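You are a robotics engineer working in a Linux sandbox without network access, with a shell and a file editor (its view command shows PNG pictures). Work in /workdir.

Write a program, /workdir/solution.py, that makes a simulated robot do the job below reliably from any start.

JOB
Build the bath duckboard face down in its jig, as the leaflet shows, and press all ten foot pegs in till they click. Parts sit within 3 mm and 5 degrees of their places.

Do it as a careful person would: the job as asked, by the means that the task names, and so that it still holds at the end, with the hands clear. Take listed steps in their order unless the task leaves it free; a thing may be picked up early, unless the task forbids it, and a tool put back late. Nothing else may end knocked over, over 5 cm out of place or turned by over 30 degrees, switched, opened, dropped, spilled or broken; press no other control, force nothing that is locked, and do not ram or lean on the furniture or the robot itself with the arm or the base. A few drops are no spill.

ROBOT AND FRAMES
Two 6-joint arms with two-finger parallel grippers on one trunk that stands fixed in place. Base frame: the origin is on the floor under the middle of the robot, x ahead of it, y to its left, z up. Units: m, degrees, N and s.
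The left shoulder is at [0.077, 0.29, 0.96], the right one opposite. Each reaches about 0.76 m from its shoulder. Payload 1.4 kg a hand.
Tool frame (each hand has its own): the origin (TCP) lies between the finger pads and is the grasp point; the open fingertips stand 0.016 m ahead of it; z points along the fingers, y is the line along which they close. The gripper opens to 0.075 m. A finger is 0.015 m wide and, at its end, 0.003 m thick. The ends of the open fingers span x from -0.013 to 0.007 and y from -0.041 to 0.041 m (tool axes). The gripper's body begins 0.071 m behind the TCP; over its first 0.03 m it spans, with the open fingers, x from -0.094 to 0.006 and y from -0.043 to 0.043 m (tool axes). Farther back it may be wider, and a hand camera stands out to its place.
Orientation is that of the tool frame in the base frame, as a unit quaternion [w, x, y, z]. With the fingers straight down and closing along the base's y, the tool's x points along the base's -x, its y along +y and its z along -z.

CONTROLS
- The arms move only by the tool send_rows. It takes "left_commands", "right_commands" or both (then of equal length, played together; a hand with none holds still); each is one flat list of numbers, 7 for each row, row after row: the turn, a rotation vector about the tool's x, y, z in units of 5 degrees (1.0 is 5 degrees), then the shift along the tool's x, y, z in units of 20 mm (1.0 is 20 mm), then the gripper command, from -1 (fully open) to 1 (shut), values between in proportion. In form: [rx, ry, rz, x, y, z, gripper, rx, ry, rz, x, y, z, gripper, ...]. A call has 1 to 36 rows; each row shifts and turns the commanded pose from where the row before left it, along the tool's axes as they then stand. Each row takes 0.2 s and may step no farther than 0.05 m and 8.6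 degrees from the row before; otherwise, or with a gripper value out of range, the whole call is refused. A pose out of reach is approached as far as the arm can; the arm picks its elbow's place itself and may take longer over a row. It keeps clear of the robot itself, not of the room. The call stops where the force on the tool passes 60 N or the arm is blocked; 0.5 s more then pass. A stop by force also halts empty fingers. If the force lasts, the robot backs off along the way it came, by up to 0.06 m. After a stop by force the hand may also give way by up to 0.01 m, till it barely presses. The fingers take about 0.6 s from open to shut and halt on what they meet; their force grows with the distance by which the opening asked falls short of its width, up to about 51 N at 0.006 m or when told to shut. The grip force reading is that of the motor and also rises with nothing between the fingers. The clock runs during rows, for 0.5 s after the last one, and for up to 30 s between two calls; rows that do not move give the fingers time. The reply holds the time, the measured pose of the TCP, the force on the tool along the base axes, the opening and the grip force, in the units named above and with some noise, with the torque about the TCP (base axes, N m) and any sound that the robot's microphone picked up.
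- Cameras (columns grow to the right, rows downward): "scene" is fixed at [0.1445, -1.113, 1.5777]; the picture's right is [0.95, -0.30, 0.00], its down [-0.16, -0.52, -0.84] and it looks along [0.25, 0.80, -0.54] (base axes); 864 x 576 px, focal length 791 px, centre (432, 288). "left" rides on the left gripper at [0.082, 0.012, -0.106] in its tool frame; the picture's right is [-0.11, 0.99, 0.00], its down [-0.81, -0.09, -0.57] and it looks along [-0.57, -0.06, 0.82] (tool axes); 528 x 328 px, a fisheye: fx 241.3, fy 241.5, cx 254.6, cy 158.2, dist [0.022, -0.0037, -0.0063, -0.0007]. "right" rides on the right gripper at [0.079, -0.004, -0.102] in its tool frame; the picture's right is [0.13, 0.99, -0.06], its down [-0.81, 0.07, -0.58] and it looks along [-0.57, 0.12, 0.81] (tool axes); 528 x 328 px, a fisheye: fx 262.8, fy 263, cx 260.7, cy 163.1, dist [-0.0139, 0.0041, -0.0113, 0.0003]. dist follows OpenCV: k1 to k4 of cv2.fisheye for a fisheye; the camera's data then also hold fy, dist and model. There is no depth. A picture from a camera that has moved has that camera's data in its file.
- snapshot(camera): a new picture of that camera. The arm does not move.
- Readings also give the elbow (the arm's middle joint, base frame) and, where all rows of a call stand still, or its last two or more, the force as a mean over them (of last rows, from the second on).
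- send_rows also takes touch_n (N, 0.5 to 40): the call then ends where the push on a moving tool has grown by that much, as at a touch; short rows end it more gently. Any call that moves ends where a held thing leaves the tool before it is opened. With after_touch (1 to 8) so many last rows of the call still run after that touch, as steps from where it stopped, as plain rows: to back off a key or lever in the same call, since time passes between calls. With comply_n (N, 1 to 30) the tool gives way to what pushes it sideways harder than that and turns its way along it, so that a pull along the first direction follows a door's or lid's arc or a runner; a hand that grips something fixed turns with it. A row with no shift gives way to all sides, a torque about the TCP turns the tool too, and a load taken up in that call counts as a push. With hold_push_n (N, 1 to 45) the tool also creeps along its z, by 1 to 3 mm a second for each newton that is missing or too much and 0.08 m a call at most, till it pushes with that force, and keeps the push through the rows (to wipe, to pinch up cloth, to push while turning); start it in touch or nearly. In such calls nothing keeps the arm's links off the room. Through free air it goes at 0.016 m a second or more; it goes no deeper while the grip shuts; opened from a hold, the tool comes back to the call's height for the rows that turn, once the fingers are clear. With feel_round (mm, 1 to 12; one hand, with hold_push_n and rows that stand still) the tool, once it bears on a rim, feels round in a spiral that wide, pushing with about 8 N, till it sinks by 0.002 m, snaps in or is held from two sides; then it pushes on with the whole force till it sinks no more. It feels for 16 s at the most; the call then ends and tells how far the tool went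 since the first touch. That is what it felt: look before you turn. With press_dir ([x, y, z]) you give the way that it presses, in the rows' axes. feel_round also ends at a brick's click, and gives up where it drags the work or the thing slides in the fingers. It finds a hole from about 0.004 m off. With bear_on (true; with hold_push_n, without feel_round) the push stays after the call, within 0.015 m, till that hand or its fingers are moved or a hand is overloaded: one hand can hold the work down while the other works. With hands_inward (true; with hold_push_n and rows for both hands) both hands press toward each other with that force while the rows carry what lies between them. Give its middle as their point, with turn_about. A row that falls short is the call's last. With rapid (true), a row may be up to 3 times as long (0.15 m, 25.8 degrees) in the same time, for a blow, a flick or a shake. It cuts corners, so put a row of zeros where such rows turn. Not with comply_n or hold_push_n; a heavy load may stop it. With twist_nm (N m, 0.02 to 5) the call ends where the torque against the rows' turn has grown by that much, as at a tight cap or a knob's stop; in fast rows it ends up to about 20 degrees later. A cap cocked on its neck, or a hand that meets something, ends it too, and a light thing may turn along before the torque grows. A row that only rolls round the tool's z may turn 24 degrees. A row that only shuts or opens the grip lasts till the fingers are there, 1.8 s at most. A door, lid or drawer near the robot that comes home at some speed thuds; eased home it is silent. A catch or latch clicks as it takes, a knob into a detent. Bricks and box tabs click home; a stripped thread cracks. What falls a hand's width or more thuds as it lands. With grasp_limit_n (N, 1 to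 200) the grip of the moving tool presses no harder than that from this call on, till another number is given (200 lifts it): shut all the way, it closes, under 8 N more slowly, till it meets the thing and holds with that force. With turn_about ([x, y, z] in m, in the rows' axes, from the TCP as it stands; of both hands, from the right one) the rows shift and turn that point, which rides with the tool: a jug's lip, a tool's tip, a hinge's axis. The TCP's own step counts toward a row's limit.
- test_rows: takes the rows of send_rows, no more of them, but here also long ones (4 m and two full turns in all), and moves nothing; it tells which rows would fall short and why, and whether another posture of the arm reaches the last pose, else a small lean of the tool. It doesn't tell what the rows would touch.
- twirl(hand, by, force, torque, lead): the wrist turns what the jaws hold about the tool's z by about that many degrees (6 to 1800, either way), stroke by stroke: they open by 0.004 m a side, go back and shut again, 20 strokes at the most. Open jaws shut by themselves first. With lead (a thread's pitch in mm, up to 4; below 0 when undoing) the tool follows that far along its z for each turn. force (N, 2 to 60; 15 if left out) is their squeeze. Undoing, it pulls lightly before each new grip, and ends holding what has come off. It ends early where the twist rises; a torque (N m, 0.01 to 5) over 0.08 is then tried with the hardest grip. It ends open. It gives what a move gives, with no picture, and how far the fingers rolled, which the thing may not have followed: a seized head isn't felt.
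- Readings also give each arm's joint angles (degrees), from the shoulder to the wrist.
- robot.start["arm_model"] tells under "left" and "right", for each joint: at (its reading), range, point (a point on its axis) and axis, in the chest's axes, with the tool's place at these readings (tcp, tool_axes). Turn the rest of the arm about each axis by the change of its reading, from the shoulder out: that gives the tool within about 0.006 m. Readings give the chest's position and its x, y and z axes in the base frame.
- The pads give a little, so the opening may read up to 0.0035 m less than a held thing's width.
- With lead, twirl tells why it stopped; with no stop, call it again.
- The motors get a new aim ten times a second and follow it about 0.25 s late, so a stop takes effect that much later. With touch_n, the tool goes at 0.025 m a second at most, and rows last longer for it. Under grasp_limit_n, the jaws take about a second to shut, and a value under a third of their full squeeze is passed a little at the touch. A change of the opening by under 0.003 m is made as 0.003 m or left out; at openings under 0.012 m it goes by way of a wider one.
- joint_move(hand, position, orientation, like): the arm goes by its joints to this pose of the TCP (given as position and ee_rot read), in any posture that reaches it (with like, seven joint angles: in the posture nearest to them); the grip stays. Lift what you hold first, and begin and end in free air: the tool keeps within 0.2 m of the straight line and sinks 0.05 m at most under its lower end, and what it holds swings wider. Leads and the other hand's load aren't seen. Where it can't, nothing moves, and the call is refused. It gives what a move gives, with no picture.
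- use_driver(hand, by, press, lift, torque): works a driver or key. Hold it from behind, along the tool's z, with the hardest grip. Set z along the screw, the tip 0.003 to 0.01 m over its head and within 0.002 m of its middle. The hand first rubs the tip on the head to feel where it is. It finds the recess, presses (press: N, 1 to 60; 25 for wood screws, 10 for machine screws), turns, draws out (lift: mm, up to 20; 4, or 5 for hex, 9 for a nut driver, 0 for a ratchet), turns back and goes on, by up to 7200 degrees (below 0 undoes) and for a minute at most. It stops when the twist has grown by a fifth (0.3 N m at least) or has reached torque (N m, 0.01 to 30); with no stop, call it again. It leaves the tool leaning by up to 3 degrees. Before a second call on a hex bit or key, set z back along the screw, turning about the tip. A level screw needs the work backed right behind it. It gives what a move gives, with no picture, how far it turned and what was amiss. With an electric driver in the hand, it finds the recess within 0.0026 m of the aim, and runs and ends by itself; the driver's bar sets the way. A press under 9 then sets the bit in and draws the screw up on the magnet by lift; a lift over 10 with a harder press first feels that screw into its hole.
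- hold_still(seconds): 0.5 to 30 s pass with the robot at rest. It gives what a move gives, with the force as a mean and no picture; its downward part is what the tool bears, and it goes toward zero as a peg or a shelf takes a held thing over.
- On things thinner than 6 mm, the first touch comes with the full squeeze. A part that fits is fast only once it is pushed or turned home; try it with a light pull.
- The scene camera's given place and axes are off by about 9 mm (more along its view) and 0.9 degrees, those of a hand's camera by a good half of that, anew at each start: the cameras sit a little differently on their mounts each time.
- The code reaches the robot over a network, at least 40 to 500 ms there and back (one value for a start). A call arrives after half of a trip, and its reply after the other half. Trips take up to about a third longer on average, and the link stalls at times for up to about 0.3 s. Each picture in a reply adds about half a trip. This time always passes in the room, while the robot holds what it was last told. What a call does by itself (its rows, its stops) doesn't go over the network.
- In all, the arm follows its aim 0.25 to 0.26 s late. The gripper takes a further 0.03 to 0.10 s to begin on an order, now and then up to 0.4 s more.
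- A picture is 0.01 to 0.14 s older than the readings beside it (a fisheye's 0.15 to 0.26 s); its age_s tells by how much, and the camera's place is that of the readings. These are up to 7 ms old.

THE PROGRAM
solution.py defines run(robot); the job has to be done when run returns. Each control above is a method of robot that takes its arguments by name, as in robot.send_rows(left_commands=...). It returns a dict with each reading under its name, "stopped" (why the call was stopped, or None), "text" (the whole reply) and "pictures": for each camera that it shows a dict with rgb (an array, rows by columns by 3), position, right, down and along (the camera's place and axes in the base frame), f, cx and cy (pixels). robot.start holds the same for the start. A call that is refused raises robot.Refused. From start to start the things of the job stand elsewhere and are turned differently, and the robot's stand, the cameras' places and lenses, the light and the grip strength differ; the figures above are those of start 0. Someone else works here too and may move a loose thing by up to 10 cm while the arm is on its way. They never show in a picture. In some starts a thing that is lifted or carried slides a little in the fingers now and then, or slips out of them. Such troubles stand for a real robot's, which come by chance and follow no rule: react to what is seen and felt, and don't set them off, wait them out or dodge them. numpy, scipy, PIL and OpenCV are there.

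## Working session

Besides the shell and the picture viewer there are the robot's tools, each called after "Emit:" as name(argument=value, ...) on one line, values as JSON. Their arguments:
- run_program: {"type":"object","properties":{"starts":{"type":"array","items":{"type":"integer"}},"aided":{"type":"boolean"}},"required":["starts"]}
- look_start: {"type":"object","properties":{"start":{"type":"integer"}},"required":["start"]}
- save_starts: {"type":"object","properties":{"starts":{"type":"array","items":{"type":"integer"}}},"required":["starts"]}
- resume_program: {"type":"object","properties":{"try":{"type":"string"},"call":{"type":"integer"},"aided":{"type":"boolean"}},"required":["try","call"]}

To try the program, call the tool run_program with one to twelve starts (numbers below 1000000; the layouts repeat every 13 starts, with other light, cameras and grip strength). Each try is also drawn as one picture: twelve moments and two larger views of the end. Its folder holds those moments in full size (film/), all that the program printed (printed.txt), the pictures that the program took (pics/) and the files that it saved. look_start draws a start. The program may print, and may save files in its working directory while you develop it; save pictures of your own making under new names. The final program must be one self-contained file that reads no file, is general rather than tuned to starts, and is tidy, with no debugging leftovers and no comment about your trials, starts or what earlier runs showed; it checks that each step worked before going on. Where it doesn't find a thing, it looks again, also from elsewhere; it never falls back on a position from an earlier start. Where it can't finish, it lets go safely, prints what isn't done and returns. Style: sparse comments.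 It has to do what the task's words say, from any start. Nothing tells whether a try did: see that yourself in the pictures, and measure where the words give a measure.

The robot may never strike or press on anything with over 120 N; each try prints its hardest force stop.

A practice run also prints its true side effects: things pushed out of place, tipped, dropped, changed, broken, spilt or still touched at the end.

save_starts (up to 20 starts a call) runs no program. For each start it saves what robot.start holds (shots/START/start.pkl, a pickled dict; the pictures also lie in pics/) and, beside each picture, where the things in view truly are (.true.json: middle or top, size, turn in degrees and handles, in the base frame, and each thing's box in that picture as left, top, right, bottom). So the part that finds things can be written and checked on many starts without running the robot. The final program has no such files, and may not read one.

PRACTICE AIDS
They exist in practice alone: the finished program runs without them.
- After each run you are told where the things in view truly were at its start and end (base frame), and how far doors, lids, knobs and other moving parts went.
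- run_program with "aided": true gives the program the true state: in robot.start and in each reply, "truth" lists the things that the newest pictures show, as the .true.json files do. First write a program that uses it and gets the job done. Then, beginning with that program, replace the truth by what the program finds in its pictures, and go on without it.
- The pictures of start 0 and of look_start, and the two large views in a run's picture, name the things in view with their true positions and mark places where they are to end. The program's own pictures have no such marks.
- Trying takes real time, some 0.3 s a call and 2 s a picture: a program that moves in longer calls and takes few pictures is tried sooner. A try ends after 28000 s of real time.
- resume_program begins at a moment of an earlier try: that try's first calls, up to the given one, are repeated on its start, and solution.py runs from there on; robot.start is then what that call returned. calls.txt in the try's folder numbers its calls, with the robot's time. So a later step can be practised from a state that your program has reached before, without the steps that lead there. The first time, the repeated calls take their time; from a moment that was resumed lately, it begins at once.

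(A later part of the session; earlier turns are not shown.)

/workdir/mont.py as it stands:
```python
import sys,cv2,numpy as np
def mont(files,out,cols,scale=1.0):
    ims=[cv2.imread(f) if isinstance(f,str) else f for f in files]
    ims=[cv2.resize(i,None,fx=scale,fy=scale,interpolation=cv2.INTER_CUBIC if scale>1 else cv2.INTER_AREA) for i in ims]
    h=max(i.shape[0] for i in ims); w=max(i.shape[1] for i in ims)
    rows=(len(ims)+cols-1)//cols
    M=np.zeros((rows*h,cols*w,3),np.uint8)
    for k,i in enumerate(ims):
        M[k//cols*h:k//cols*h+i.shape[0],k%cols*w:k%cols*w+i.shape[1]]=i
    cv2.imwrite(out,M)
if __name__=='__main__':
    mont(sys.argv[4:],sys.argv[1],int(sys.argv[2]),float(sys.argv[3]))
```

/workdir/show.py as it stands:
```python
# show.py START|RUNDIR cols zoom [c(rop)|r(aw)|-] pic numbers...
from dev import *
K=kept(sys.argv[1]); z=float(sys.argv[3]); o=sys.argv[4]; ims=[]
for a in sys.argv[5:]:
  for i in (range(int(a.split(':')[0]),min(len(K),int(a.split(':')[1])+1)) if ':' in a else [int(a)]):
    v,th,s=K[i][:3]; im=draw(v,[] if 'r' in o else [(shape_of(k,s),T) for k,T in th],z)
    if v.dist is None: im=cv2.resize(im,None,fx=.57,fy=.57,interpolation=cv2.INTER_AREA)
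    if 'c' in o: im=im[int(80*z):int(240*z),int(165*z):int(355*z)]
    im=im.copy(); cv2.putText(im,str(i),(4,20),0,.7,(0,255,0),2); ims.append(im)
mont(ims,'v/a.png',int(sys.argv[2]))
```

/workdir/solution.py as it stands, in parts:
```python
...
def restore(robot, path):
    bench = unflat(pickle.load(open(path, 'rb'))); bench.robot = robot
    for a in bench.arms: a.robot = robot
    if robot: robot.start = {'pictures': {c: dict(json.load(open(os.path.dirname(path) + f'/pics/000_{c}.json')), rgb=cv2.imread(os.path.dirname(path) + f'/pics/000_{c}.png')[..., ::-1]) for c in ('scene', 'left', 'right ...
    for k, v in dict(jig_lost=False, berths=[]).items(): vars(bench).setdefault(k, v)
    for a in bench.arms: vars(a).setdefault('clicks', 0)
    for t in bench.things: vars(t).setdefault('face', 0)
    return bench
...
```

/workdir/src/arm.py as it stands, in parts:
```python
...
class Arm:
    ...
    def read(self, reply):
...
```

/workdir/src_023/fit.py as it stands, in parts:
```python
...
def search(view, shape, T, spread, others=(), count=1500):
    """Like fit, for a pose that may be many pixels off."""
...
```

View /workdir/runs/043_start121/film.png

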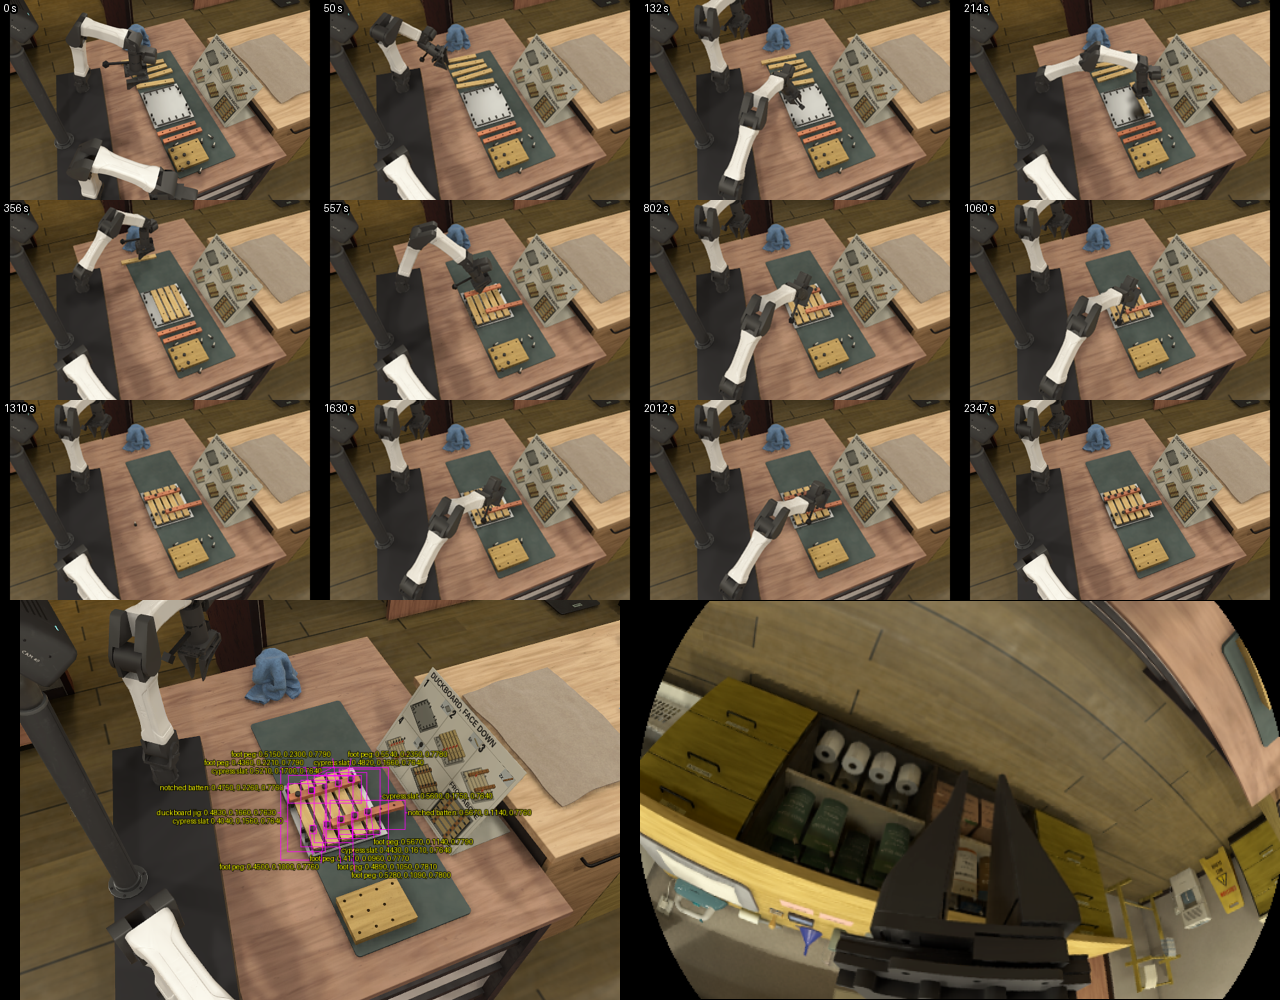

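```bash
cd /workdir && grep -E "found batten|refit batten" runs/043_start121/notes.txt | cut -c1-110 | awk 'NR<=9 || (NR>=43 && NR<=52) || (NR>=64 && NR<=76)'; python show.py 043_start121 3 1 - 48 49 50 71 75 84; cat src/shapes.py | sed -n '1,125p'
```

```text
c51 t188 p18 found batten [495.6 6.6 760.9] 6.70 1.00
c51 t188 p18 found batten [514.1 -39.3 760.9] 7.32 1.00
c132 t401 p48   refit batten 0.59 48 [-0.34 0.39 -0.17 1.9 17.3 3.6]
c132 t401 p48   refit batten 0.61 50 [-0.57 0.57 -0.16 1.5 17.3 4.1]
c134 t405 p49   refit batten 0.68 64 [-0.45 0.36 0.26 -1.2 1.2 0.18]
c134 t405 p49   refit batten 0.67 63 [-0.91 0.43 0.24 -1.1 1.2 0.18]
c139 t419 p50   refit batten 0.58 43 [-0.27 -0.46 0.29 2.6 -2.7 -1.6]
c139 t419 p50   refit batten 0.51 40 [-0.45 -1.1 -0.27 4.7 -2.2 -3.2]
c141 t424 p51   refit batten 0.45 33 [-0.01 -0.20 -0.33 -0.60 -1.5 0.27]
c175 t495 p68   refit batten 0.53 39 [-0.01 -1.9 -0.27 -1.3 -1.8 0.71]
c175 t495 p68   refit batten 0.56 42 [2.5 -0.64 -0.94 -5.8 -0.89 4.1]
c177 t499 p69   refit batten 0.49 36 [0.00 -2.0 -0.37 -1.2 -1.6 0.48]
c177 t499 p69   refit batten 0.55 41 [0.49 -0.58 -0.95 -5.6 -0.88 4.0]
c180 t503 p70   refit batten 0.65 54 [-0.28 1.4 1.0 0.98 -2.0 2.1]
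c182 t508 p71   refit batten 0.63 59 [-0.39 0.25 -0.03 -0.08 -0.25 0.57]
c182 t508 p71   refit batten 0.63 59 [-0.91 0.23 -0.04 -0.01 -0.24 0.44]
c187 t522 p72   refit batten 0.57 41 [-0.05 0.17 -0.42 -0.30 0.73 0.38]
c187 t522 p72   refit batten 0.59 43 [0.65 0.40 -0.27 -1.2 0.67 1.2]
c189 t526 p73   refit batten 0.60 44 [0.01 -0.18 -0.03 -0.14 0.30 -0.12]
c214 t582 p83   refit batten 0.96 82 [-0.35 0.14 -0.15 -0.24 0.09 0.12]
c216 t590 p84   refit batten 0.99 77 [0.01 -0.03 0.07 0.32 -0.39 0.01]
c216 t590 p84   refit batten 0.65 58 [-0.02 0.01 0.37 -2.0 -0.42 0.02]
c240 t684 p93   refit batten 0.54 53 [0.00 -0.01 -0.04 0.37 0.28 0.30]
c242 t689 p94   refit batten 0.52 48 [0.00 -0.02 -0.01 0.15 0.04 0.19]
c258 t745 p96   refit batten 1.00 50 [-0.01 -0.00 -0.01 -0.26 0.08 -0.03]
c260 t749 p97   refit batten 1.00 55 [-0.00 0.01 0.00 0.06 0.22 -0.03]
c276 t802 p99   refit batten 0.70 60 [0.01 0.05 -0.15 0.15 0.77 0.33]
c278 t806 p100   refit batten 0.62 53 [0.00 0.02 -0.01 0.37 0.27 0.30]
c295 t865 p102   refit batten 0.99 82 [-0.01 -0.01 0.09 -0.46 -0.48 0.05]
c297 t869 p103   refit batten 0.99 82 [-0.00 -0.02 -0.01 -0.35 -0.02 -0.07]
c316 t928 p105   refit batten 0.80 56 [0.03 0.01 -0.04 0.39 -0.52 0.02]
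c318 t932 p106   refit batten 0.75 54 [0.00 0.04 -0.01 -0.15 0.80 0.23]


DARK, BRIGHT, ANY = 1, -1, 0
CORNERS = np.mgrid[-1:2:2, -1:2:2, -1:2:2].reshape(3, -1).T
PLATE, MAT = 0.010, 0.008
PITCH, SPAN = 0.042, 0.065
SLAT, BATTEN, BLOCK = (0.24, 0.032, 0.014), (0.224, 0.024, 0.018), (0.173, 0.126, 0.025)
NOTCH, BORE = 0.004, 0.00345
HEAD_R, HEAD_H, SHANK_R, PEG_L = 0.0085, 0.010, 0.003, 0.032
HEAD = -HEAD_H / 2 * UP
SLAT_HOLES = np.array([[-SPAN, 0, 0], [SPAN, 0, 0]])
BATTEN_HOLES = np.array([[k * PITCH, 0, 0] for k in range(-2, 3)])
BLOCK_HOLES = np.array([[(k // 3 - 1.5) * 0.048, (1 - k % 3) * 0.048, 0] for k in range(10)])


class Shape:
    """Edge samples of a rigid thing, and the boxes it is made of. Its origin is the middle of its top."""

    def __init__(self, scale=1.0):
        self.scale, self.rows, self.boxes = scale, [], []

    def edge(self, a, b, faces, outward, kind, gap):
        length = norm(b - a)
        count = max(1, int(length / gap))
        margin = min(0.0025, 0.4 * length) / length
        for t in (np.linspace(margin, 1 - margin, count) if count > 1 else [0.5]):
            self.rows.append(np.concatenate([a + t * (b - a), (b - a) / length, *faces, outward, [kind]]))

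    def box(self, centre, size, kind, gap, top_only=False):
        centre, half, axes = np.asarray(centre, float), np.asarray(size) / 2, np.eye(3)
        self.boxes.append(np.r_[centre, half])
        for k, i, j in ((0, 1, 2), (1, 0, 2), (2, 0, 1)):
            for a, b in itertools.product((-axes[i], axes[i]), (-axes[j], axes[j])):
                middle, along = centre + half * (a + b), half[k] * axes[k]
                if not top_only:
                    self.edge(middle - along, middle + along, (a, b), a + b, kind, gap)
                elif b[2] > 0:
                    self.edge(middle - along, middle + along, (UP, -UP), a, kind, gap)

    def holes(self, centres, count):
        for centre, angle in itertools.product(centres, np.arange(count) * 2 * np.pi / count):
            out = heading(angle)
            self.rows.append(np.concatenate([centre + BORE * out, heading(angle + np.pi / 2), UP, -UP, out, [DARK]]))

    def done(self):
        self.rows, self.boxes = np.array(self.rows), np.reshape(self.boxes, (-1, 6)) * self.scale
        self.rows[:, :3] *= self.scale
        return self

    def outline(self, eye):
        """Points, tangents, outward directions and kinds of the edges that an eye sees."""
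        point, tangent, a, b, outward, kind = np.split(self.rows, [3, 6, 9, 12, 15], axis=1)
        sight = eye - point
        keep = (sight * a).sum(1) * (sight * b).sum(1) < 0
        keep[keep] = ~self.hides(eye, point[keep], -1e-4)
        return point[keep], tangent[keep], outward[keep], kind[keep, 0]

    def hides(self, eye, points, grow):
        rays = points - eye
        rays = np.where(np.abs(rays) < 1e-9, 1e-9, rays)[:, None]
        middle, half = (self.boxes[:, :3] - eye) / rays, (self.boxes[:, 3:] + grow) / np.abs(rays)
        enter, leave = (middle - half).max(2), (middle + half).min(2)
        return ((enter < leave) & (enter > 0) & (enter < 1)).any(1)

    def distance(self, points):
        beyond = np.abs(points[..., None, :] - self.boxes[:, :3]) - self.boxes[:, 3:]
        return (norm(np.maximum(beyond, 0), axis=-1) + np.minimum(beyond.max(-1), 0)).min(-1)


class PegShape(Shape):
    """A round head, and below it a shank with a ball end."""

    def __init__(self, scale):
        super().__init__(scale)
        self.boxes = scale * np.array([[0, 0, -HEAD_H / 2, 0.9 * HEAD_R, 0.9 * HEAD_R, HEAD_H / 2],
                                       [0, 0, -PEG_L / 2, SHANK_R, SHANK_R, PEG_L / 2]])

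    def outline(self, eye):
        eye, rows = eye / self.scale, []
        across, ball = unit(np.cross(UP, eye) + 1e-9), (SHANK_R - PEG_L) * UP
        for z, face in ((0, 1), (-HEAD_H, -1)):
            for out in map(heading, np.arange(28) * np.pi / 14):
                point = HEAD_R * out + z * UP
                behind_shank = face < 0 and eye[2] < z and abs(point @ across) < SHANK_R + 0.001
                if (eye - point) @ out * face * (eye[2] - z) < 0 and not behind_shank:
                    rows.append([*point, -out[1], out[0], 0, *(out + face * UP), DARK])
        for out in (across, -across):
            rows += [[*(HEAD_R * out - z * UP), *UP, *out, DARK] for z in np.linspace(0.2, 0.8, 4) * HEAD_H]
            for z in np.linspace(-HEAD_H - 0.003, ball[2], 9):
                point = SHANK_R * out + z * UP
                rows.append([*point, *UP, *out, ANY])
        onward = unit(np.cross(across, eye - ball))
        for angle in np.linspace(0.15, 0.85, 6) * np.pi:
            out = np.cos(angle) * across + np.sin(angle) * onward
            rows.append([*(ball + SHANK_R * out), *(np.cos(angle) * onward - np.sin(angle) * across), *out, ANY])
        point, tangent, outward, kind = np.split(np.array(rows), [3, 6, 9], axis=1)
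        crossing = point + (eye - point) * (-HEAD_H - point[:, 2:]) / (eye[2] - point[:, 2:] + 1e-9)
        keep = (kind[:, 0] == DARK) | (eye[2] < -HEAD_H) | (np.hypot(*crossing.T[:2]) > HEAD_R + 0.001)
        return point[keep] * self.scale, tangent[keep], outward[keep], kind[keep, 0]


def jig_shape(scale):
    shape = Shape(scale)
    shape.box([0, 0, -PLATE / 2], [0.2682, 0.2382, PLATE], BRIGHT, 0.014, top_only=True)
    for end in (-1, 1):
        shape.box([end * 0.125, 0, 0.00265], [0.0079, 0.1992, 0.0053], DARK, 0.012)
        for k in range(6):
            shape.box([end * 0.105, (k - 2.5) * PITCH, 0.00265], [0.0193, 0.0083, 0.0053], DARK, 0.0056)
        for side, pair in itertools.product((-1, 1), (-1, 1)):
            shape.box([end * SPAN + pair * 0.0165, side * 0.108, 0.0103], [0.0075, 0.009, 0.0206], DARK, 0.0044)
    return shape.done()


def drilled_shape(scale, size, holes):
    shape = Shape(scale)
    shape.box([0, 0, -size[2] / 2], size, ANY, 0.01, top_only=True)
    shape.holes(holes, 16 if len(holes) < 3 else 10)
    return shape.done()


def bar_shape(scale, kind, face=0):
    """A slat or a batten that lies the right way up (face 0), on its side (1) or upside down (2)."""
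    (length, width, height), holes, notch = (SLAT, SLAT_HOLES, 0) if kind == "slat" else (BATTEN, BATTEN_HOLES, NOTCH)
    if face != 1:
        return drilled_shape(scale, (length, width, height - notch * face / 2), [] if face and not notch else holes)
```

View /workdir/v/a.png

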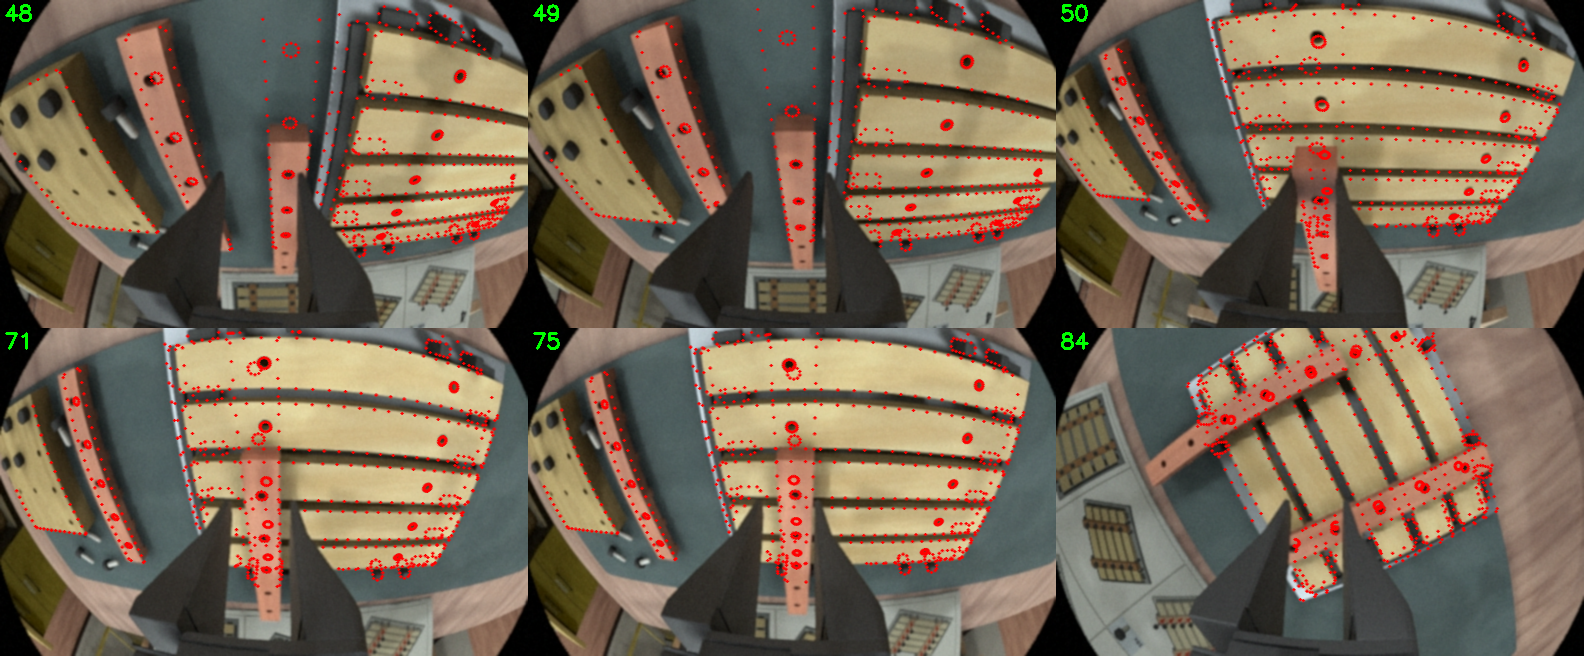

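```bash
cd /workdir
cat > t40.py <<'EOF'
import re,glob,collections,numpy as np
S=collections.defaultdict(list)
for f in sorted(glob.glob('runs/036_*/notes.txt')+glob.glob('runs/043_*/notes.txt')+glob.glob('runs/035_*/notes.txt')+glob.glob('runs/042_*/notes.txt')):
    L=open(f).read().split('\n'); phase=None; last=None
    for i,l in enumerate(L):
        if ' plan ' in l: phase='approach'
        elif 'at grasp' in l and phase=='approach': phase='held'
        elif 'LEFT' in l: phase='all'
        elif 'CHECKPOINT batten' in l: phase='peg'
        m=re.search(r'(p\d+)\s+refit (\w+) ([\d.]+) (\d+)',l)
        if m and m[2] in('slat','batten'):
            ph='left' if 'LEFT' in L[i+1] else phase
            if ph in('approach','held') and last==m[1]:
                S[ph,m[2]][-1]=max(S[ph,m[2]][-1],(float(m[3]),int(m[4]),f[5:17]+m[1]));continue
            last=m[1]; S[ph,m[2]].append((float(m[3]),int(m[4]),f[5:17]+m[1]))
for k,v in S.items():
    v=[x for x in v if not ('043_start121' in x[2] and k[1]=='batten')]
    v.sort(); print(k,len(v),np.percentile([x[0] for x in v],[5,25,50]).round(2),np.percentile([x[1] for x in v],[1,5,50]),[(a,b,c.replace('_start','/')) for a,b,c in v[:6]])
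J=[]
for f in sorted(glob.glob('runs/036_*/notes.txt')+glob.glob('runs/043_*/notes.txt')):
    for l in open(f):
        m=re.search(r'  jig (left|right) ([\d.]+) (\d+) \[(.*)\] ([\d.]+)',l)
        if m: J.append((float(m[2]),int(m[3]),float(m[5])))
J=np.array(J)
for lo,hi in((0,16),(16,22),(22,28),(28,36),(36,50),(50,999)):
    print(lo,hi,[ (s, len(x), np.percentile(x[:,2],[50,90]).round(1).tolist() if len(x) else '') for s,t in((0,.6),(.6,.7),(.7,.8),(.8,1.1)) for x in [J[(J[:,1]>=lo)&(J[:,1]<hi)&(J[:,0]>=s)&(J[:,0]<t)]]])
EOF
python t40.py; sed -n '1,140p' src/find.py
```

```text
('approach', 'slat') 194 [0.4  0.89 0.91] [23.86 25.65 69.  ] [(0.36, 20, '043/131p20'), (0.36, 26, '036/115p68'), (0.37, 22, '036/115p76'), (0.37, 27, '036/115p48'), (0.38, 25, '036/115p44'), (0.38, 28, '036/115p60')]
('held', 'slat') 506 [0.79 0.84 0.86] [24.1  35.25 50.  ] [(0.69, 49, '036/113p22'), (0.71, 42, '035/103p22'), (0.72, 42, '035/103p21'), (0.72, 42, '036/116p21'), (0.73, 44, '036/119p21'), (0.73, 44, '036/119p23')]
('left', 'slat') 137 [0.86 0.91 0.94] [51.72 54.   69.  ] [(0.79, 62, '036/113p25'), (0.84, 58, '043/122p23'), (0.85, 57, '043/122p45'), (0.85, 66, '035/103p32'), (0.85, 66, '036/113p32'), (0.86, 57, '035/100p38')]
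('all', 'slat') 140 [0.88 1.   1.  ] [31.39 41.9  69.  ] [(0.6, 32, '036/117p47'), (0.64, 32, '035/107p47'), (0.65, 31, '036/120p51'), (0.7, 53, '035/103p50'), (0.77, 59, '036/116p45'), (0.8, 49, '036/113p61')]
('approach', 'batten') 81 [0.92 0.96 0.99] [44.4 73.  89. ] [(0.27, 22, '035/112p51'), (0.86, 81, '035/100p54'), (0.91, 73, '036/114p45'), (0.91, 89, '042/118p22'), (0.92, 86, '036/120p59'), (0.93, 74, '036/114p46')]
('held', 'batten') 294 [0.62 0.85 0.92] [ 0. 37. 67.] [(0.0, 0, '035/100p65'), (0.0, 0, '035/100p66'), (0.0, 0, '035/100p67'), (0.0, 0, '035/100p68'), (0.0, 0, '035/100p69'), (0.0, 0, '035/100p70')]
('left', 'batten') 55 [0.88 0.95 0.98] [66.62 68.7  84.  ] [(0.71, 70, '042/118p19'), (0.87, 81, '036/120p64'), (0.88, 65, '036/116p71'), (0.88, 81, '035/111p78'), (0.89, 77, '042/118p36'), (0.9, 84, '035/107p59')]
('all', 'batten') 50 [0.96 0.98 1.  ] [36.9 47.4 70. ] [(0.95, 72, '035/110p58'), (0.96, 70, '035/109p63'), (0.96, 71, '035/112p71'), (0.97, 58, '035/110p58'), (0.97, 62, '035/100p82'), (0.97, 63, '035/102p61')]
('peg', 'batten') 374 [0.8  0.95 0.98] [21.92 30.   62.  ] [(0.14, 3, '036/116p86'), (0.45, 18, '035/111p104'), (0.49, 19, '043/125p103'), (0.56, 15, '035/111p103'), (0.67, 32, '043/125p88'), (0.67, 41, '035/111p106')]
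0 16 [(0, 176, [0.0, 0.0]), (0.6, 20, [0.8, 1.3]), (0.7, 19, [0.4, 1.6]), (0.8, 22, [0.7, 1.8])]
16 22 [(0, 8, [0.5, 1.5]), (0.6, 7, [0.6, 1.6]), (0.7, 14, [0.4, 1.1]), (0.8, 18, [0.8, 1.7])]
22 28 [(0, 17, [0.8, 2.4]), (0.6, 13, [0.5, 0.7]), (0.7, 12, [0.5, 1.0]), (0.8, 19, [0.6, 1.1])]
28 36 [(0, 20, [0.6, 2.3]), (0.6, 28, [0.8, 1.7]), (0.7, 20, [0.7, 1.6]), (0.8, 23, [0.7, 2.3])]
36 50 [(0, 53, [0.9, 2.6]), (0.6, 77, [0.8, 1.7]), (0.7, 60, [0.8, 1.8]), (0.8, 43, [0.6, 2.2])]
50 999 [(0, 44, [1.1, 1.9]), (0.6, 197, [1.0, 2.9]), (0.7, 296, [0.9, 3.1]), (0.8, 498, [1.0, 3.5])]


def from_above(view, z, cell):
    """The work area redrawn from above: its points, colours and where the view shows it."""
    points = np.stack(np.meshgrid(np.arange(0.15, 0.85, cell), np.arange(-0.65, 0.8, cell), [z], indexing="ij"), -1)[:, :, 0]
    uv = view.project(points)
    return points, sample(view.rgb, uv), sample(view.usable, uv) > 0.99


def peaks(score, size, floor):
    cells = np.argwhere((score == ndimage.maximum_filter(score, size)) & (score > floor))
    return tuple(cells[np.argsort(-score[tuple(cells.T)])].T)


def disc(size):
    return cv2.getStructuringElement(cv2.MORPH_ELLIPSE, (size, size))


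def darkness(rgb):
    """By what share each cell is darker than what lies round it."""
    grey = rgb[..., :2].mean(2) + 10
    return np.minimum(1 - grey / cv2.morphologyEx(grey, cv2.MORPH_CLOSE, disc(9)), 0.4)


def match_marks(view, z, marked, clear, period, keep, measure=darkness):
    """Poses at which some points fall on marks and the clear ones do not."""
    cell = 0.003
    points, rgb, shown = from_above(view, z, cell)
    marks = cv2.GaussianBlur(measure(rgb) * shown, (0, 0), 0.8)
    found = []
    for yaw in np.arange(0, period, 2.5 * DEG):
        kernel = np.zeros((121, 121), np.float32)
        for spots, weight in ((marked, 1), (clear, -1)):
            np.add.at(kernel, tuple(np.int32(np.round(spots @ about(2, yaw).T / cell + 60)).T[:2]), weight / len(spots))
        score = cv2.filter2D(marks, -1, kernel, borderType=cv2.BORDER_CONSTANT)
        best = np.unravel_index(score.argmax(), score.shape)
        found.append((score[best], pose(about(2, yaw), points[best])))
    return [T for _, T in sorted(found, key=lambda entry: -entry[0])[:keep]]


def find_jig(view, level, scale):
    fits = []
    for size in (scale - 0.02, scale + 0.02):
        shape = jig_shape(size)
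        grid = np.mgrid[-0.128:0.129:0.004, -0.112:0.113:0.004, 0.003:0.004].reshape(3, -1).T * size
        gap = (np.abs(grid[:, None] - shape.boxes[1:, :3]) - shape.boxes[1:, 3:]).max(2).min(1)
        for T in match_marks(view, level + PLATE * size, grid[gap < 0], grid[(gap > 0.005) & (gap < 0.03)], np.pi, 2):
            fits.append(search(view, shape, T, [1.5, 1.5, 2, 6, 6, 6], count=500))
    return max(fits, key=lambda found: found.count * found.support)


def find_block(view, level, scale):
    """The best fit of the pegs' block; its support also counts how even its top is and how dark its holes are."""
    def rated(found):
        top, marks = (view.project(apply(found.T, points)) for points in (between, holes[:, None] + 0.003 * ring))
        top, marks = (np.log(sample(view.rgb, uv) + 10)[shown] for uv, shown in (
            (top, sample(view.usable, top) > 0.99), (marks, sample(view.usable, marks).min(1) > 0.99)))
        if len(marks) < 4 or len(top) < 20:
            return found._replace(support=0.0)
        even = (np.abs(top - np.median(top, 0)).max(1) < 0.2).mean()
        dark = ((marks - np.median(top, 0)).mean(2).min(1) < -0.15).mean()
        return found._replace(support=found.support * min(even / 0.65, dark / 0.8, 1))

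    shape, holes, ring = drilled_shape(scale, BLOCK, []), BLOCK_HOLES * scale, about(2, np.arange(8) * np.pi / 4)[:, 0]
    between = (holes[:, None] + 0.018 * ring).reshape(-1, 3)
    fits = [rated(search(view, shape, T @ shift([step, 0, 0]), [0.7, 0.7, 3, 5, 5, 4], count=300))
            for T in match_marks(view, level + BLOCK[2], holes, between, 2 * np.pi, 6) for step in (-0.046, 0, 0.046)]
    return max(fits, key=lambda found: found.count * found.support)


def dark_spots(view, z):
    """Where a view has small round marks that may be holes."""
    points, rgb, shown = from_above(view, z, 0.0015)
    grey = cv2.GaussianBlur(rgb[..., 0], (0, 0), 1.0) + 10
    ring = cv2.circle(np.zeros((13, 13), np.uint8), (6, 6), 5, 1)
    score = (1 - grey / cv2.erode(grey, ring)) * cv2.erode(np.uint8(shown), ring)
    return points[peaks(score, 7, 0.15)][:80]


def hole_rows(spots, holes):
    """Poses of a bar at which two, or of a longer row at least three, of its holes fall on spots."""
    poses = []
    a, b = spots[np.array(np.triu_indices(len(spots), 1))]
    for first, last in itertools.combinations(holes, 2):
        for k in np.flatnonzero(np.abs(norm(b - a, axis=1) / (last - first) - 1) < 0.07):
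            row = a[k] + np.outer((holes - first) / (last - first), b[k] - a[k])
            T = pose(about(2, np.arctan2(*(b[k] - a[k])[1::-1]) % np.pi), row.mean(0))
            hits = (norm(row[:, None] - spots, axis=2).min(1) < 0.004).sum()
            if hits >= min(len(holes), 3) and not any(np.allclose(T, other, atol=[0.05] * 3 + [0.004]) for other in poses):
                poses.append(T)
    return poses


def find_bars(view, scale, heights):
    """The slats and battens that a view shows, the clearest first; some are the same bar read differently."""
    rated = []
    for z in heights:
        spots = dark_spots(view, z)
        for kind, holes in (("slat", SLAT_HOLES), ("batten", BATTEN_HOLES)):
            shape = bar_shape(scale, kind)
            for T in hole_rows(spots, scale * holes[:, 0]):
                found = fit(view, shape, T, [3, 1.5, 1.5, 4, 4, 5], reaches=(3, 2, 2))
                if found.support > 0.75 and found.count > 0.62 * len(shape.rows):
                    rated.append((found.count * found.support, kind, found))
    return [(kind, found) for _, kind, found in sorted(rated, key=lambda entry: -entry[0])]


def same_bar(first, second):
    T = inv(first) @ second
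    return abs(T[0, 3]) < 0.18 and abs(T[1, 3]) < 0.016 and abs(T[0, 0]) > 0.98


def find_plain_bar(view, kind, scale, z, known):
    """The best fit of a bar that shows no holes, and which of its faces is up."""
    def warmth(rgb):
        tint = np.log(rgb + 10) @ np.float32([1, -0.6 if kind == "slat" else -1, 0])
        return np.minimum(cv2.morphologyEx(tint, cv2.MORPH_TOPHAT, disc(19)), 0.25)

    axis, guesses, rated = np.outer(np.linspace(-0.11, 0.11, 45), [scale, 0, 0]), [], []
    beside, elsewhere = np.r_[axis + [0, 0.03, 0], axis - [0, 0.03, 0]], view.without(known, 1)
    for T in match_marks(elsewhere, z, axis, beside, np.pi, 40, warmth):
        if len(guesses) < 4 and not any(same_bar(T, other) for other in guesses):
            guesses.append(T)
    for T, (face, end) in itertools.product(guesses, ((1, 0), (2, 0) if kind == "slat" else (1, np.pi))):
        shape = bar_shape(scale, kind, face)
        found = search(view, shape, T @ spin(end), [2, 1, 2, 10, 5, 6])
        uv = view.project(apply(found.T, 0.9 * axis))
        shades = np.log(sample(view.rgb, uv) + 10)[sample(elsewhere.usable, uv) > 0.99]
        wooden = len(shades) > 25 and np.median(shades @ [1, 0, -1]) > 0.15 and np.percentile(np.abs(np.diff(shades.T)), 90) < 0.08
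        rated.append((found.count / len(shape.rows) * found.support * wooden, found, face))
    merit, found, face = max(rated, key=lambda entry: entry[0])
    return found._replace(support=merit), face


def upside_down(view, kind, T, scale):
    """Whether a slat shows no hole, or a batten the light and dark bands of its lugs."""
    zones = SLAT_HOLES[:, 0] if kind == "slat" else BATTEN_HOLES[1:, 0] - PITCH / 2
    x, y = np.mgrid[-0.011:0.011:23j, -1:1:8j].reshape(2, -1)
    points = np.stack(np.broadcast_arrays(zones[:, None] + x, y * (0.002 if kind == "slat" else 0.007), 0), -1)
    uv = view.project(apply(T, scale * points))
```

```bash
cd /workdir && cat >> t40.py <<'EOF'
v=sorted(x for x in S['held','batten'] if '043_start121' not in x[2]); print([(a,b,c.replace('_start','/')) for a,b,c in v[:26]])
EOF
python t40.py | tail -1; grep -E " p6[2-6] " runs/035_start100/notes.txt | cut -c1-140; grep -E " p(19|2[01]) " runs/043_start131/notes.txt | cut -c1-140;  sed -n '/^c256 /,/^c275 /p' runs/043_start128/notes.txt | cut -c1-130
```

```text
[(0.0, 0, '035/100p65'), (0.0, 0, '035/100p66'), (0.0, 0, '035/100p67'), (0.0, 0, '035/100p68'), (0.0, 0, '035/100p69'), (0.0, 0, '035/100p70'), (0.0, 0, '035/100p71'), (0.0, 0, '035/100p72'), (0.0, 0, '035/100p73'), (0.0, 0, '035/100p74'), (0.0, 0, '035/100p75'), (0.59, 41, '036/116p59'), (0.59, 41, '036/116p60'), (0.59, 41, '036/116p61'), (0.61, 42, '036/116p58'), (0.62, 43, '036/116p62'), (0.65, 47, '036/116p55'), (0.65, 50, '035/112p69'), (0.68, 34, '035/100p56'), (0.68, 49, '036/113p65'), (0.68, 49, '036/116p56'), (0.68, 51, '042/118p25'), (0.68, 53, '035/112p68'), (0.69, 36, '035/100p55'), (0.69, 47, '035/104p74'), (0.69, 50, '036/116p54')]
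c177 t510 p62   refit batten 0.72 38 [0.12 -0.11 0.00 -0.01 0.00 -0.19]
c177 t510 p62 miss [-1.3 0.73 -0.07 -0.84 -0.65 2.0]
c179 t513 p62   jig left 0.70 23 [0.03 0.12 -0.08 -0.45 1.1 -0.14] 0.83
c179 t513 p62   slack left 0.70 23 [-0.00 0.11 -0.17 -0.62 1.2 -0.11] 0.18
c179 t513 p63   refit batten 0.75 40 [-0.06 0.11 -0.00 -0.00 -0.00 0.22]
c179 t513 p63 miss [-1.7 0.41 0.08 1.9 -1.8 2.8]
c181 t516 p63   jig left 0.70 21 [0.08 -0.13 -0.12 0.01 0.94 -0.19] 0.85
c181 t516 p63   slack left 0.71 22 [0.03 -0.12 -0.16 -0.05 1.00 -0.09] 0.19
c181 t516 p64   refit batten 0.72 38 [0.10 -0.15 0.00 -0.00 0.00 -0.27]
c181 t516 p64 miss [0.18 -0.00 0.07 0.20 -0.28 15.9]
c183 t521 p64   jig left 0.73 16 [0.05 0.11 -0.04 -0.26 1.1 -0.33] 0.60
c183 t521 p64   slack left 0.70 16 [0.00 0.07 -0.33 -0.75 1.7 -0.25] 0.17
c183 t521 p65   refit batten 0.00 0 [0.00 0.00 0.00 0.00 0.00 0.00]
c183 t521 p65 miss [-1.0 0.85 0.04 -2.5 -2.7 6.3]
c185 t525 p65   jig left 0.71 24 [0.01 0.15 -0.26 -1.4 0.30 -0.14] 1.18
c185 t525 p65   slack left 0.76 26 [0.03 0.14 -0.36 -1.6 0.43 -0.20] 0.29
c185 t525 p66   refit batten 0.00 0 [0.00 0.00 0.00 0.00 0.00 0.00]
c185 t525 p66 miss [-1.4 0.83 -0.22 1.4 -0.71 2.3]
c187 t528 p66   jig left 0.66 21 [0.05 0.17 -0.31 -1.3 1.1 -0.40] 1.90
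c187 t528 p66   slack left 0.69 22 [0.01 0.08 -0.49 -1.6 1.5 -0.45] 0.28
c52 t190 p19   refit slat 0.93 68 [-0.84 0.50 0.26 -0.47 0.44 1.0]
c53 t195 p19 at grasp [0.39 -0.26 -0.11 -1.9 -0.89 0.76] open 48.16
c54 t197 p19 closed 29.30 30.16
c61 t220 p19 plan slat 0 right 0.66 0 tilt 20.00 along 0.00 roll 0.00 face 0
c65 t238 p19   jig right 0.80 110 [0.15 -0.12 0.10 0.09 1.3 0.37] 0.67
c65 t238 p20   refit slat 0.36 20 [-0.67 -0.88 0.31 3.7 -1.2 -4.0]
c65 t238 p20   refit slat 0.35 23 [3.8 3.2 -0.95 -5.5 -28.7 6.7]
c65 t238 p20 FAILED it is not where it was 48.00
c69 t251 p20   jig scene 0.98 364 [0.02 0.01 0.00 -0.02 -0.10 0.13] 0.06
c69 t251 p21 found batten [549.0 -161.9 752.2] 1.99 1.00
c69 t251 p21 found batten [555.9 -232.6 752.9] 5.55 0.99
c69 t251 p21 found slat [299.4 87.3 751.0] 90.17 1.00
c69 t251 p21 found slat [571.9 154.4 751.6] 174.44 1.00
c69 t251 p21 found slat [571.0 280.6 751.7] 0.53 1.00
c69 t251 p21 found slat [572.4 348.8 751.9] 177.07 1.00
c69 t251 p21 found slat [575.2 393.6 751.6] 178.03 1.00
c69 t251 p21 plan slat 0 right 0.66 0 tilt 20.00 along -0.00 roll 0.00 face 0
c72 t262 p21   jig right 0.82 31 [0.08 0.07 0.10 -0.41 1.1 -0.60] 0.54
c72 t262 p21   slack right 0.77 30 [-0.02 0.04 0.17 1.3 2.1 -1.3] 0.51
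c256 t763 p79 CHECKPOINT peg4
c256 t763 p79 routes [4.5 4.4 11.8 10.5 10.5 14.2]
c256 t763 p79 HOP U [475.7 -175.2 772.4] right tilt 35.00 lean 0.00 open 32.00 6
c260 t788 p79   jig right 0.42 38 [-0.17 -0.08 0.01 0.46 -0.07 -1.1] 0.78
c260 t788 p79   slack right 0.50 30 [-0.17 0.00 0.21 -0.74 1.0 -1.5] 0.69
c260 t788 p80   refit peg 0.75 27 [-1.1 5.1 0.00 2.0 1.5 0.05]
c262 t793 p80 at grasp [0.02 0.24 -0.29 -0.13 0.01 -0.63] dz 0.59
c263 t795 p80 closed 14.00
c263 t795 p80 hold [4.6 0.00 15.9] 40.09
c264 t797 p80 put 0.00 tilt 40.09 lean 0.00 q [34.6 57.0 69.0 13.7 1.8 3.9]
c266 t804 p80   jig right 0.76 31 [-0.07 0.06 -0.06 0.19 -0.12 -0.06] 0.23
c266 t804 p80   slack right 0.76 31 [-0.06 0.07 -0.03 0.28 -0.38 0.12] 0.14
c266 t804 p81   refit peg 0.79 31 [0.22 -1.3 0.00 0.82 0.26 -0.14]
c266 t804 p81   refit batten 0.98 46 [-0.02 -0.01 0.03 0.48 0.27 -0.26]
c266 t804 p81 MOVED
c269 t813 p81   jig scene 0.65 129 [-0.01 0.06 0.01 0.48 -0.65 0.13] 1.43
c269 t813 p82 put 0.00 tilt 38.74 lean 0.00 q [34.7 57.5 67.2 16.2 1.7 3.8]
c273 t826 p82   jig right 0.74 20 [-0.06 0.07 0.13 -0.98 -0.89 0.14] 0.59
c273 t826 p82   slack right 0.81 26 [-0.08 0.03 0.11 -0.97 -1.2 0.23] 0.16
c273 t826 p83   refit peg 0.77 30 [0.05 0.00 -0.00 0.78 0.00 -0.33]
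c273 t826 p83   refit batten 0.98 47 [0.01 -0.00 0.10 0.47 -1.1 0.12]
c273 t826 p83 hold [3.5 0.29 17.3] 38.75
c273 t826 p83 put 0.00 tilt 38.74 lean 0.00 q [34.8 57.4 67.5 16.2 1.5 3.8]
c275 t830 p83   jig right 0.72 26 [-0.04 0.11 -0.00 -0.75 -0.00 0.10] 0.49
```

```bash
cd /workdir && cat src/cam.py; sed -n '126,152p' src/shapes.py; grep -E "plan batten" runs/035_start100/notes.txt; ls runs/035_start100/ runs/035_start100/pics | tr '\n' ' ' | cut -c1-300; grep -E "^(18[0-9]) " runs/035_start100/calls.txt | cut -c1-100
```

```text
class View:
    """A picture with its lens; T is the camera's pose in the room."""

    def __init__(self, picture):
        self.rgb = cv2.GaussianBlur(np.asarray(picture["rgb"], np.float32), (0, 0), 0.6)
        self.faintest = 1 + 2 * np.percentile(np.abs(self.rgb[:, 1:] - self.rgb[:, :-1]).mean(2), 50)
        axes = np.array([picture[k] for k in ("right", "down", "along")], float).T
        self.T = pose(Rotation.from_matrix(axes).as_matrix(), picture["position"])
        self.focal = np.array([picture["f"], picture.get("fy", picture["f"])], float)
        self.centre = np.array([picture["cx"], picture["cy"]], float) - 0.5
        self.dist = np.asarray(picture["dist"], float) if picture.get("model") == "fisheye" else None
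        self.usable = np.zeros(self.rgb.shape[:2], np.float32)
        self.usable[3:-3, 3:-3] = 1
        if self.dist is not None:
            v, u = np.indices(self.usable.shape)
            self.usable[np.hypot(u - u.mean(), v - v.mean()) > 0.95 * u.mean()] = 0

    def bend(self, angle):
        a2, k = angle * angle, self.dist
        return angle * (1 + a2 * (k[0] + a2 * (k[1] + a2 * (k[2] + a2 * k[3]))))

    def project(self, points):
        local = apply(inv(self.T), points)
        if self.dist is None:
            return local[..., :2] / np.maximum(local[..., 2:], 0.02) * self.focal + self.centre
        radius = np.maximum(np.hypot(local[..., 0], local[..., 1]), 1e-9)
        angle = np.arctan2(radius, local[..., 2])
        bent = self.bend(np.minimum(angle, 1.25)) + np.maximum(angle - 1.25, 0)
        return local[..., :2] * (bent / radius)[..., None] * self.focal + self.centre

    def on_level(self, points, z):
        """Where the sight lines through points meet a level."""
        rays = points - self.T[:3, 3]
        return self.T[:3, 3] + rays * (z - self.T[2, 3]) / rays[..., 2:]

    def without(self, lumps, grow=3):
        """The same view with the outlines of some convex point sets ruled out."""
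        other = copy.copy(self)
        other.usable = self.usable.copy()
        for lump in lumps:
            lump = lump[apply(inv(self.T), lump)[:, 2] > 0.005]
            if len(lump) > 2:
                hull = cv2.convexHull(np.int32(np.round(self.project(lump))))
                cv2.fillConvexPoly(other.usable, hull, 0)
                cv2.polylines(other.usable, [hull], True, 0, 2 * grow)
        return other


def sample(image, uv):
    uv = np.asarray(uv, np.float32)
    if uv.ndim == 2:
        return sample(image, uv[None])[0] if len(uv) else np.zeros((0,) + image.shape[2:])
    return cv2.remap(image, uv, None, cv2.INTER_LINEAR)
    shape = Shape(scale)
    shape.box([0, 0, -width / 2], (length, height, width), ANY, 0.005, top_only=True)
    for row in shape.rows:
        if row[1] == -height / 2 and abs(wrap(row[0], PITCH)) < SLAT[1] / 2:
            row[1] += notch
    return shape.done()


def finger_shape(width):
    shape = Shape()
    front = np.array([[7, -0.3, 16], [7, 2.8, 16], [7, 7.6, -10.9], [7, 19.0, -38.2]]) / 1000
    back = np.array([[-4.2, -0.4, 16], [-63.9, 2.95, -50]]) / 1000
    for mirror in np.array([[1, 1, 1], [1, -1, 1]]):
        for (a, b), outward, gap in ((front[:2], UP, 0.003), (front[1:3], [0, 1, 0], 0.0025),
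                                     (front[2:], [0, 1, 0], 0.0028), (back, [0, -1, 0], 0.007)):
            a, b = ([a, b] + np.array([0, width / 2, 0])) * mirror
            shape.edge(a, b, (UP, -UP), outward * mirror, DARK, gap)
    return shape.done()


def hand_lumps(width):
    """The fingers and the gripper's body as convex point sets in the tool frame."""
    levels = [(0.016, -0.005, 0.003), (-0.011, -0.030, 0.0078), (-0.052, -0.068, 0.025), (-0.066, -0.085, 0.025)]
    rings = [np.array([[x, width / 2 + y, z] for x in np.linspace(0.007, back, 4) for y in (0, thick)])
             for z, back, thick in levels]
    lumps = [np.r_[a, b] * [1, side, 1] for a, b in zip(rings, rings[1:]) for side in (-1, 1)]
    return lumps + [np.mgrid[-0.094:0.007:4j, -0.055:0.055:5j, -0.11:-0.062:2j].reshape(3, -1).T]
c140 t400 p52 plan batten 1 right 0.36 5.37 tilt 15.00 along -0.01 roll 0.00
c154 t449 p53 plan batten 1 left 2.37 0 tilt 45.00 along 0.02 roll 0.00
c206 t561 p76 plan batten 0 right 2.97 0 tilt 35.00 along -0.03 roll 4.00
runs/035_start100/: batten.pkl notes.txt peg1.pkl peg2.pkl peg3.pkl peg4.pkl pics printed.txt slat.pkl solution.py  runs/035_start100/pics: 000_left.json 000_left.png 000_right.json 000_right.png 000_scene.json 000_scene.png 004_scene.json 004_scene.png 005_scene.json 005_scene.png 009_left.json 009grep: runs/035_start100/calls.txt: No such file or directory
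```

```bash
cd /workdir && cat > t41.py <<'EOF'
exec(open('dev.py').read())
import glob
d='runs/035_start100'
job=restore(None,d+'/batten.pkl')
def load(f): return dict(json.load(open(f[:-3]+'json')), rgb=cv2.imread(f)[...,::-1])
fs=[f for f in sorted(glob.glob(d+'/pics/*_left.png')) if 178<=int(os.path.basename(f)[:3])<=186]
print(fs)
cv2.imwrite('v/a.png',np.hstack([cv2.imread(f) for f in fs[:3]]))
EOF
python t41.py; grep -n "def see_held" -A12 runs/035_start100/solution.py;  grep -E " p(5[5-9]|6[0-1]|7[5-6]) " runs/035_start100/notes.txt | grep -v "jig\|slack" | cut -c1-140
```

```text
[]
1097:    def see_held(self, arm, *spreads):
1098-        view = self.look(arm)
1099-        arm.held.T = arm.T @ arm.hold
1100-        if arm.width < 0.002:
1101-            raise Failure("it is no longer in the hand")
1102-        if any(self.refit(view, arm.held, spread, 0.65) for spread in spreads):
1103-            arm.hold = inv(arm.T) @ arm.held.T
1104-        return view
1105-
1106-    def let_go(self, arm, room=0.007):
1107-        arm.held = None
1108-        arm.grip(min(arm.width + room, OPEN))
1109-        arm.rise(max(0.01, self.level + 0.08 - arm.T[2, 3]))
c163 t483 p55   refit batten 0.62 32 [0.03 -0.59 -0.00 -0.02 -0.01 1.8]
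c163 t483 p55   refit batten 0.69 36 [-0.86 0.15 -0.05 0.03 -0.01 3.2]
c165 t487 p56   refit batten 0.68 34 [0.32 0.68 0.01 0.04 0.03 1.8]
c165 t487 p56 miss [-0.23 0.62 0.07 -2.6 -0.75 12.3]
c167 t490 p57   refit batten 0.62 31 [0.12 0.37 -0.00 0.01 -0.00 0.84]
c167 t490 p57   refit batten 0.70 38 [-3.7 -0.88 0.02 0.19 -0.01 -3.2]
c167 t490 p57 miss [-4.1 -0.75 -0.08 -0.00 -2.6 14.7]
c169 t494 p58   refit batten 0.70 37 [-0.06 0.03 0.00 -0.00 0.00 0.02]
c169 t494 p58 miss [-0.64 0.19 -0.22 1.1 -2.3 7.9]
c171 t499 p59   refit batten 0.70 37 [0.18 -0.07 0.00 -0.00 0.00 -0.02]
c171 t499 p59 miss [-0.32 0.23 -0.20 -0.76 -1.6 3.7]
c173 t503 p60   refit batten 0.72 38 [0.16 -0.10 0.00 -0.00 0.00 -0.18]
c173 t503 p60 miss [-0.87 0.58 -0.09 -0.75 -1.2 2.6]
c175 t506 p61   refit batten 0.72 38 [0.04 0.03 -0.00 -0.00 -0.00 0.07]
c175 t506 p61 miss [-1.9 0.59 0.05 0.06 -1.5 2.7]
c203 t557 p75   refit batten 0.00 0 [0.00 0.00 0.00 0.00 0.00 0.00]
c203 t557 p75 miss [-1.4 0.79 0.01 -0.96 -0.71 2.1]
c206 t561 p76   refit batten 0.93 87 [0.54 0.00 0.10 -0.07 -0.10 0.03]
c206 t561 p76 LEFT [0.54 0.00 0.10 -0.07 -0.10 0.03]
c206 t561 p76 plan batten 0 right 2.97 0 tilt 35.00 along -0.03 roll 4.00Traceback (most recent call last):
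  File "/workdir/t41.py", line 8, in <module>
    cv2.imwrite('v/a.png',np.hstack([cv2.imread(f) for f in fs[:3]]))
                          ~~~~~~~~~^^^^^^^^^^^^^^^^^^^^^^^^^^^^^^^^^
    return _nx.concatenate(arrs, 1, dtype=dtype, casting=casting)
           ~~~~~~~~~~~~~~~^^^^^^^^^^^^^^^^^^^^^^^^^^^^^^^^^^^^^^^
ValueError: need at least one array to concatenate
```

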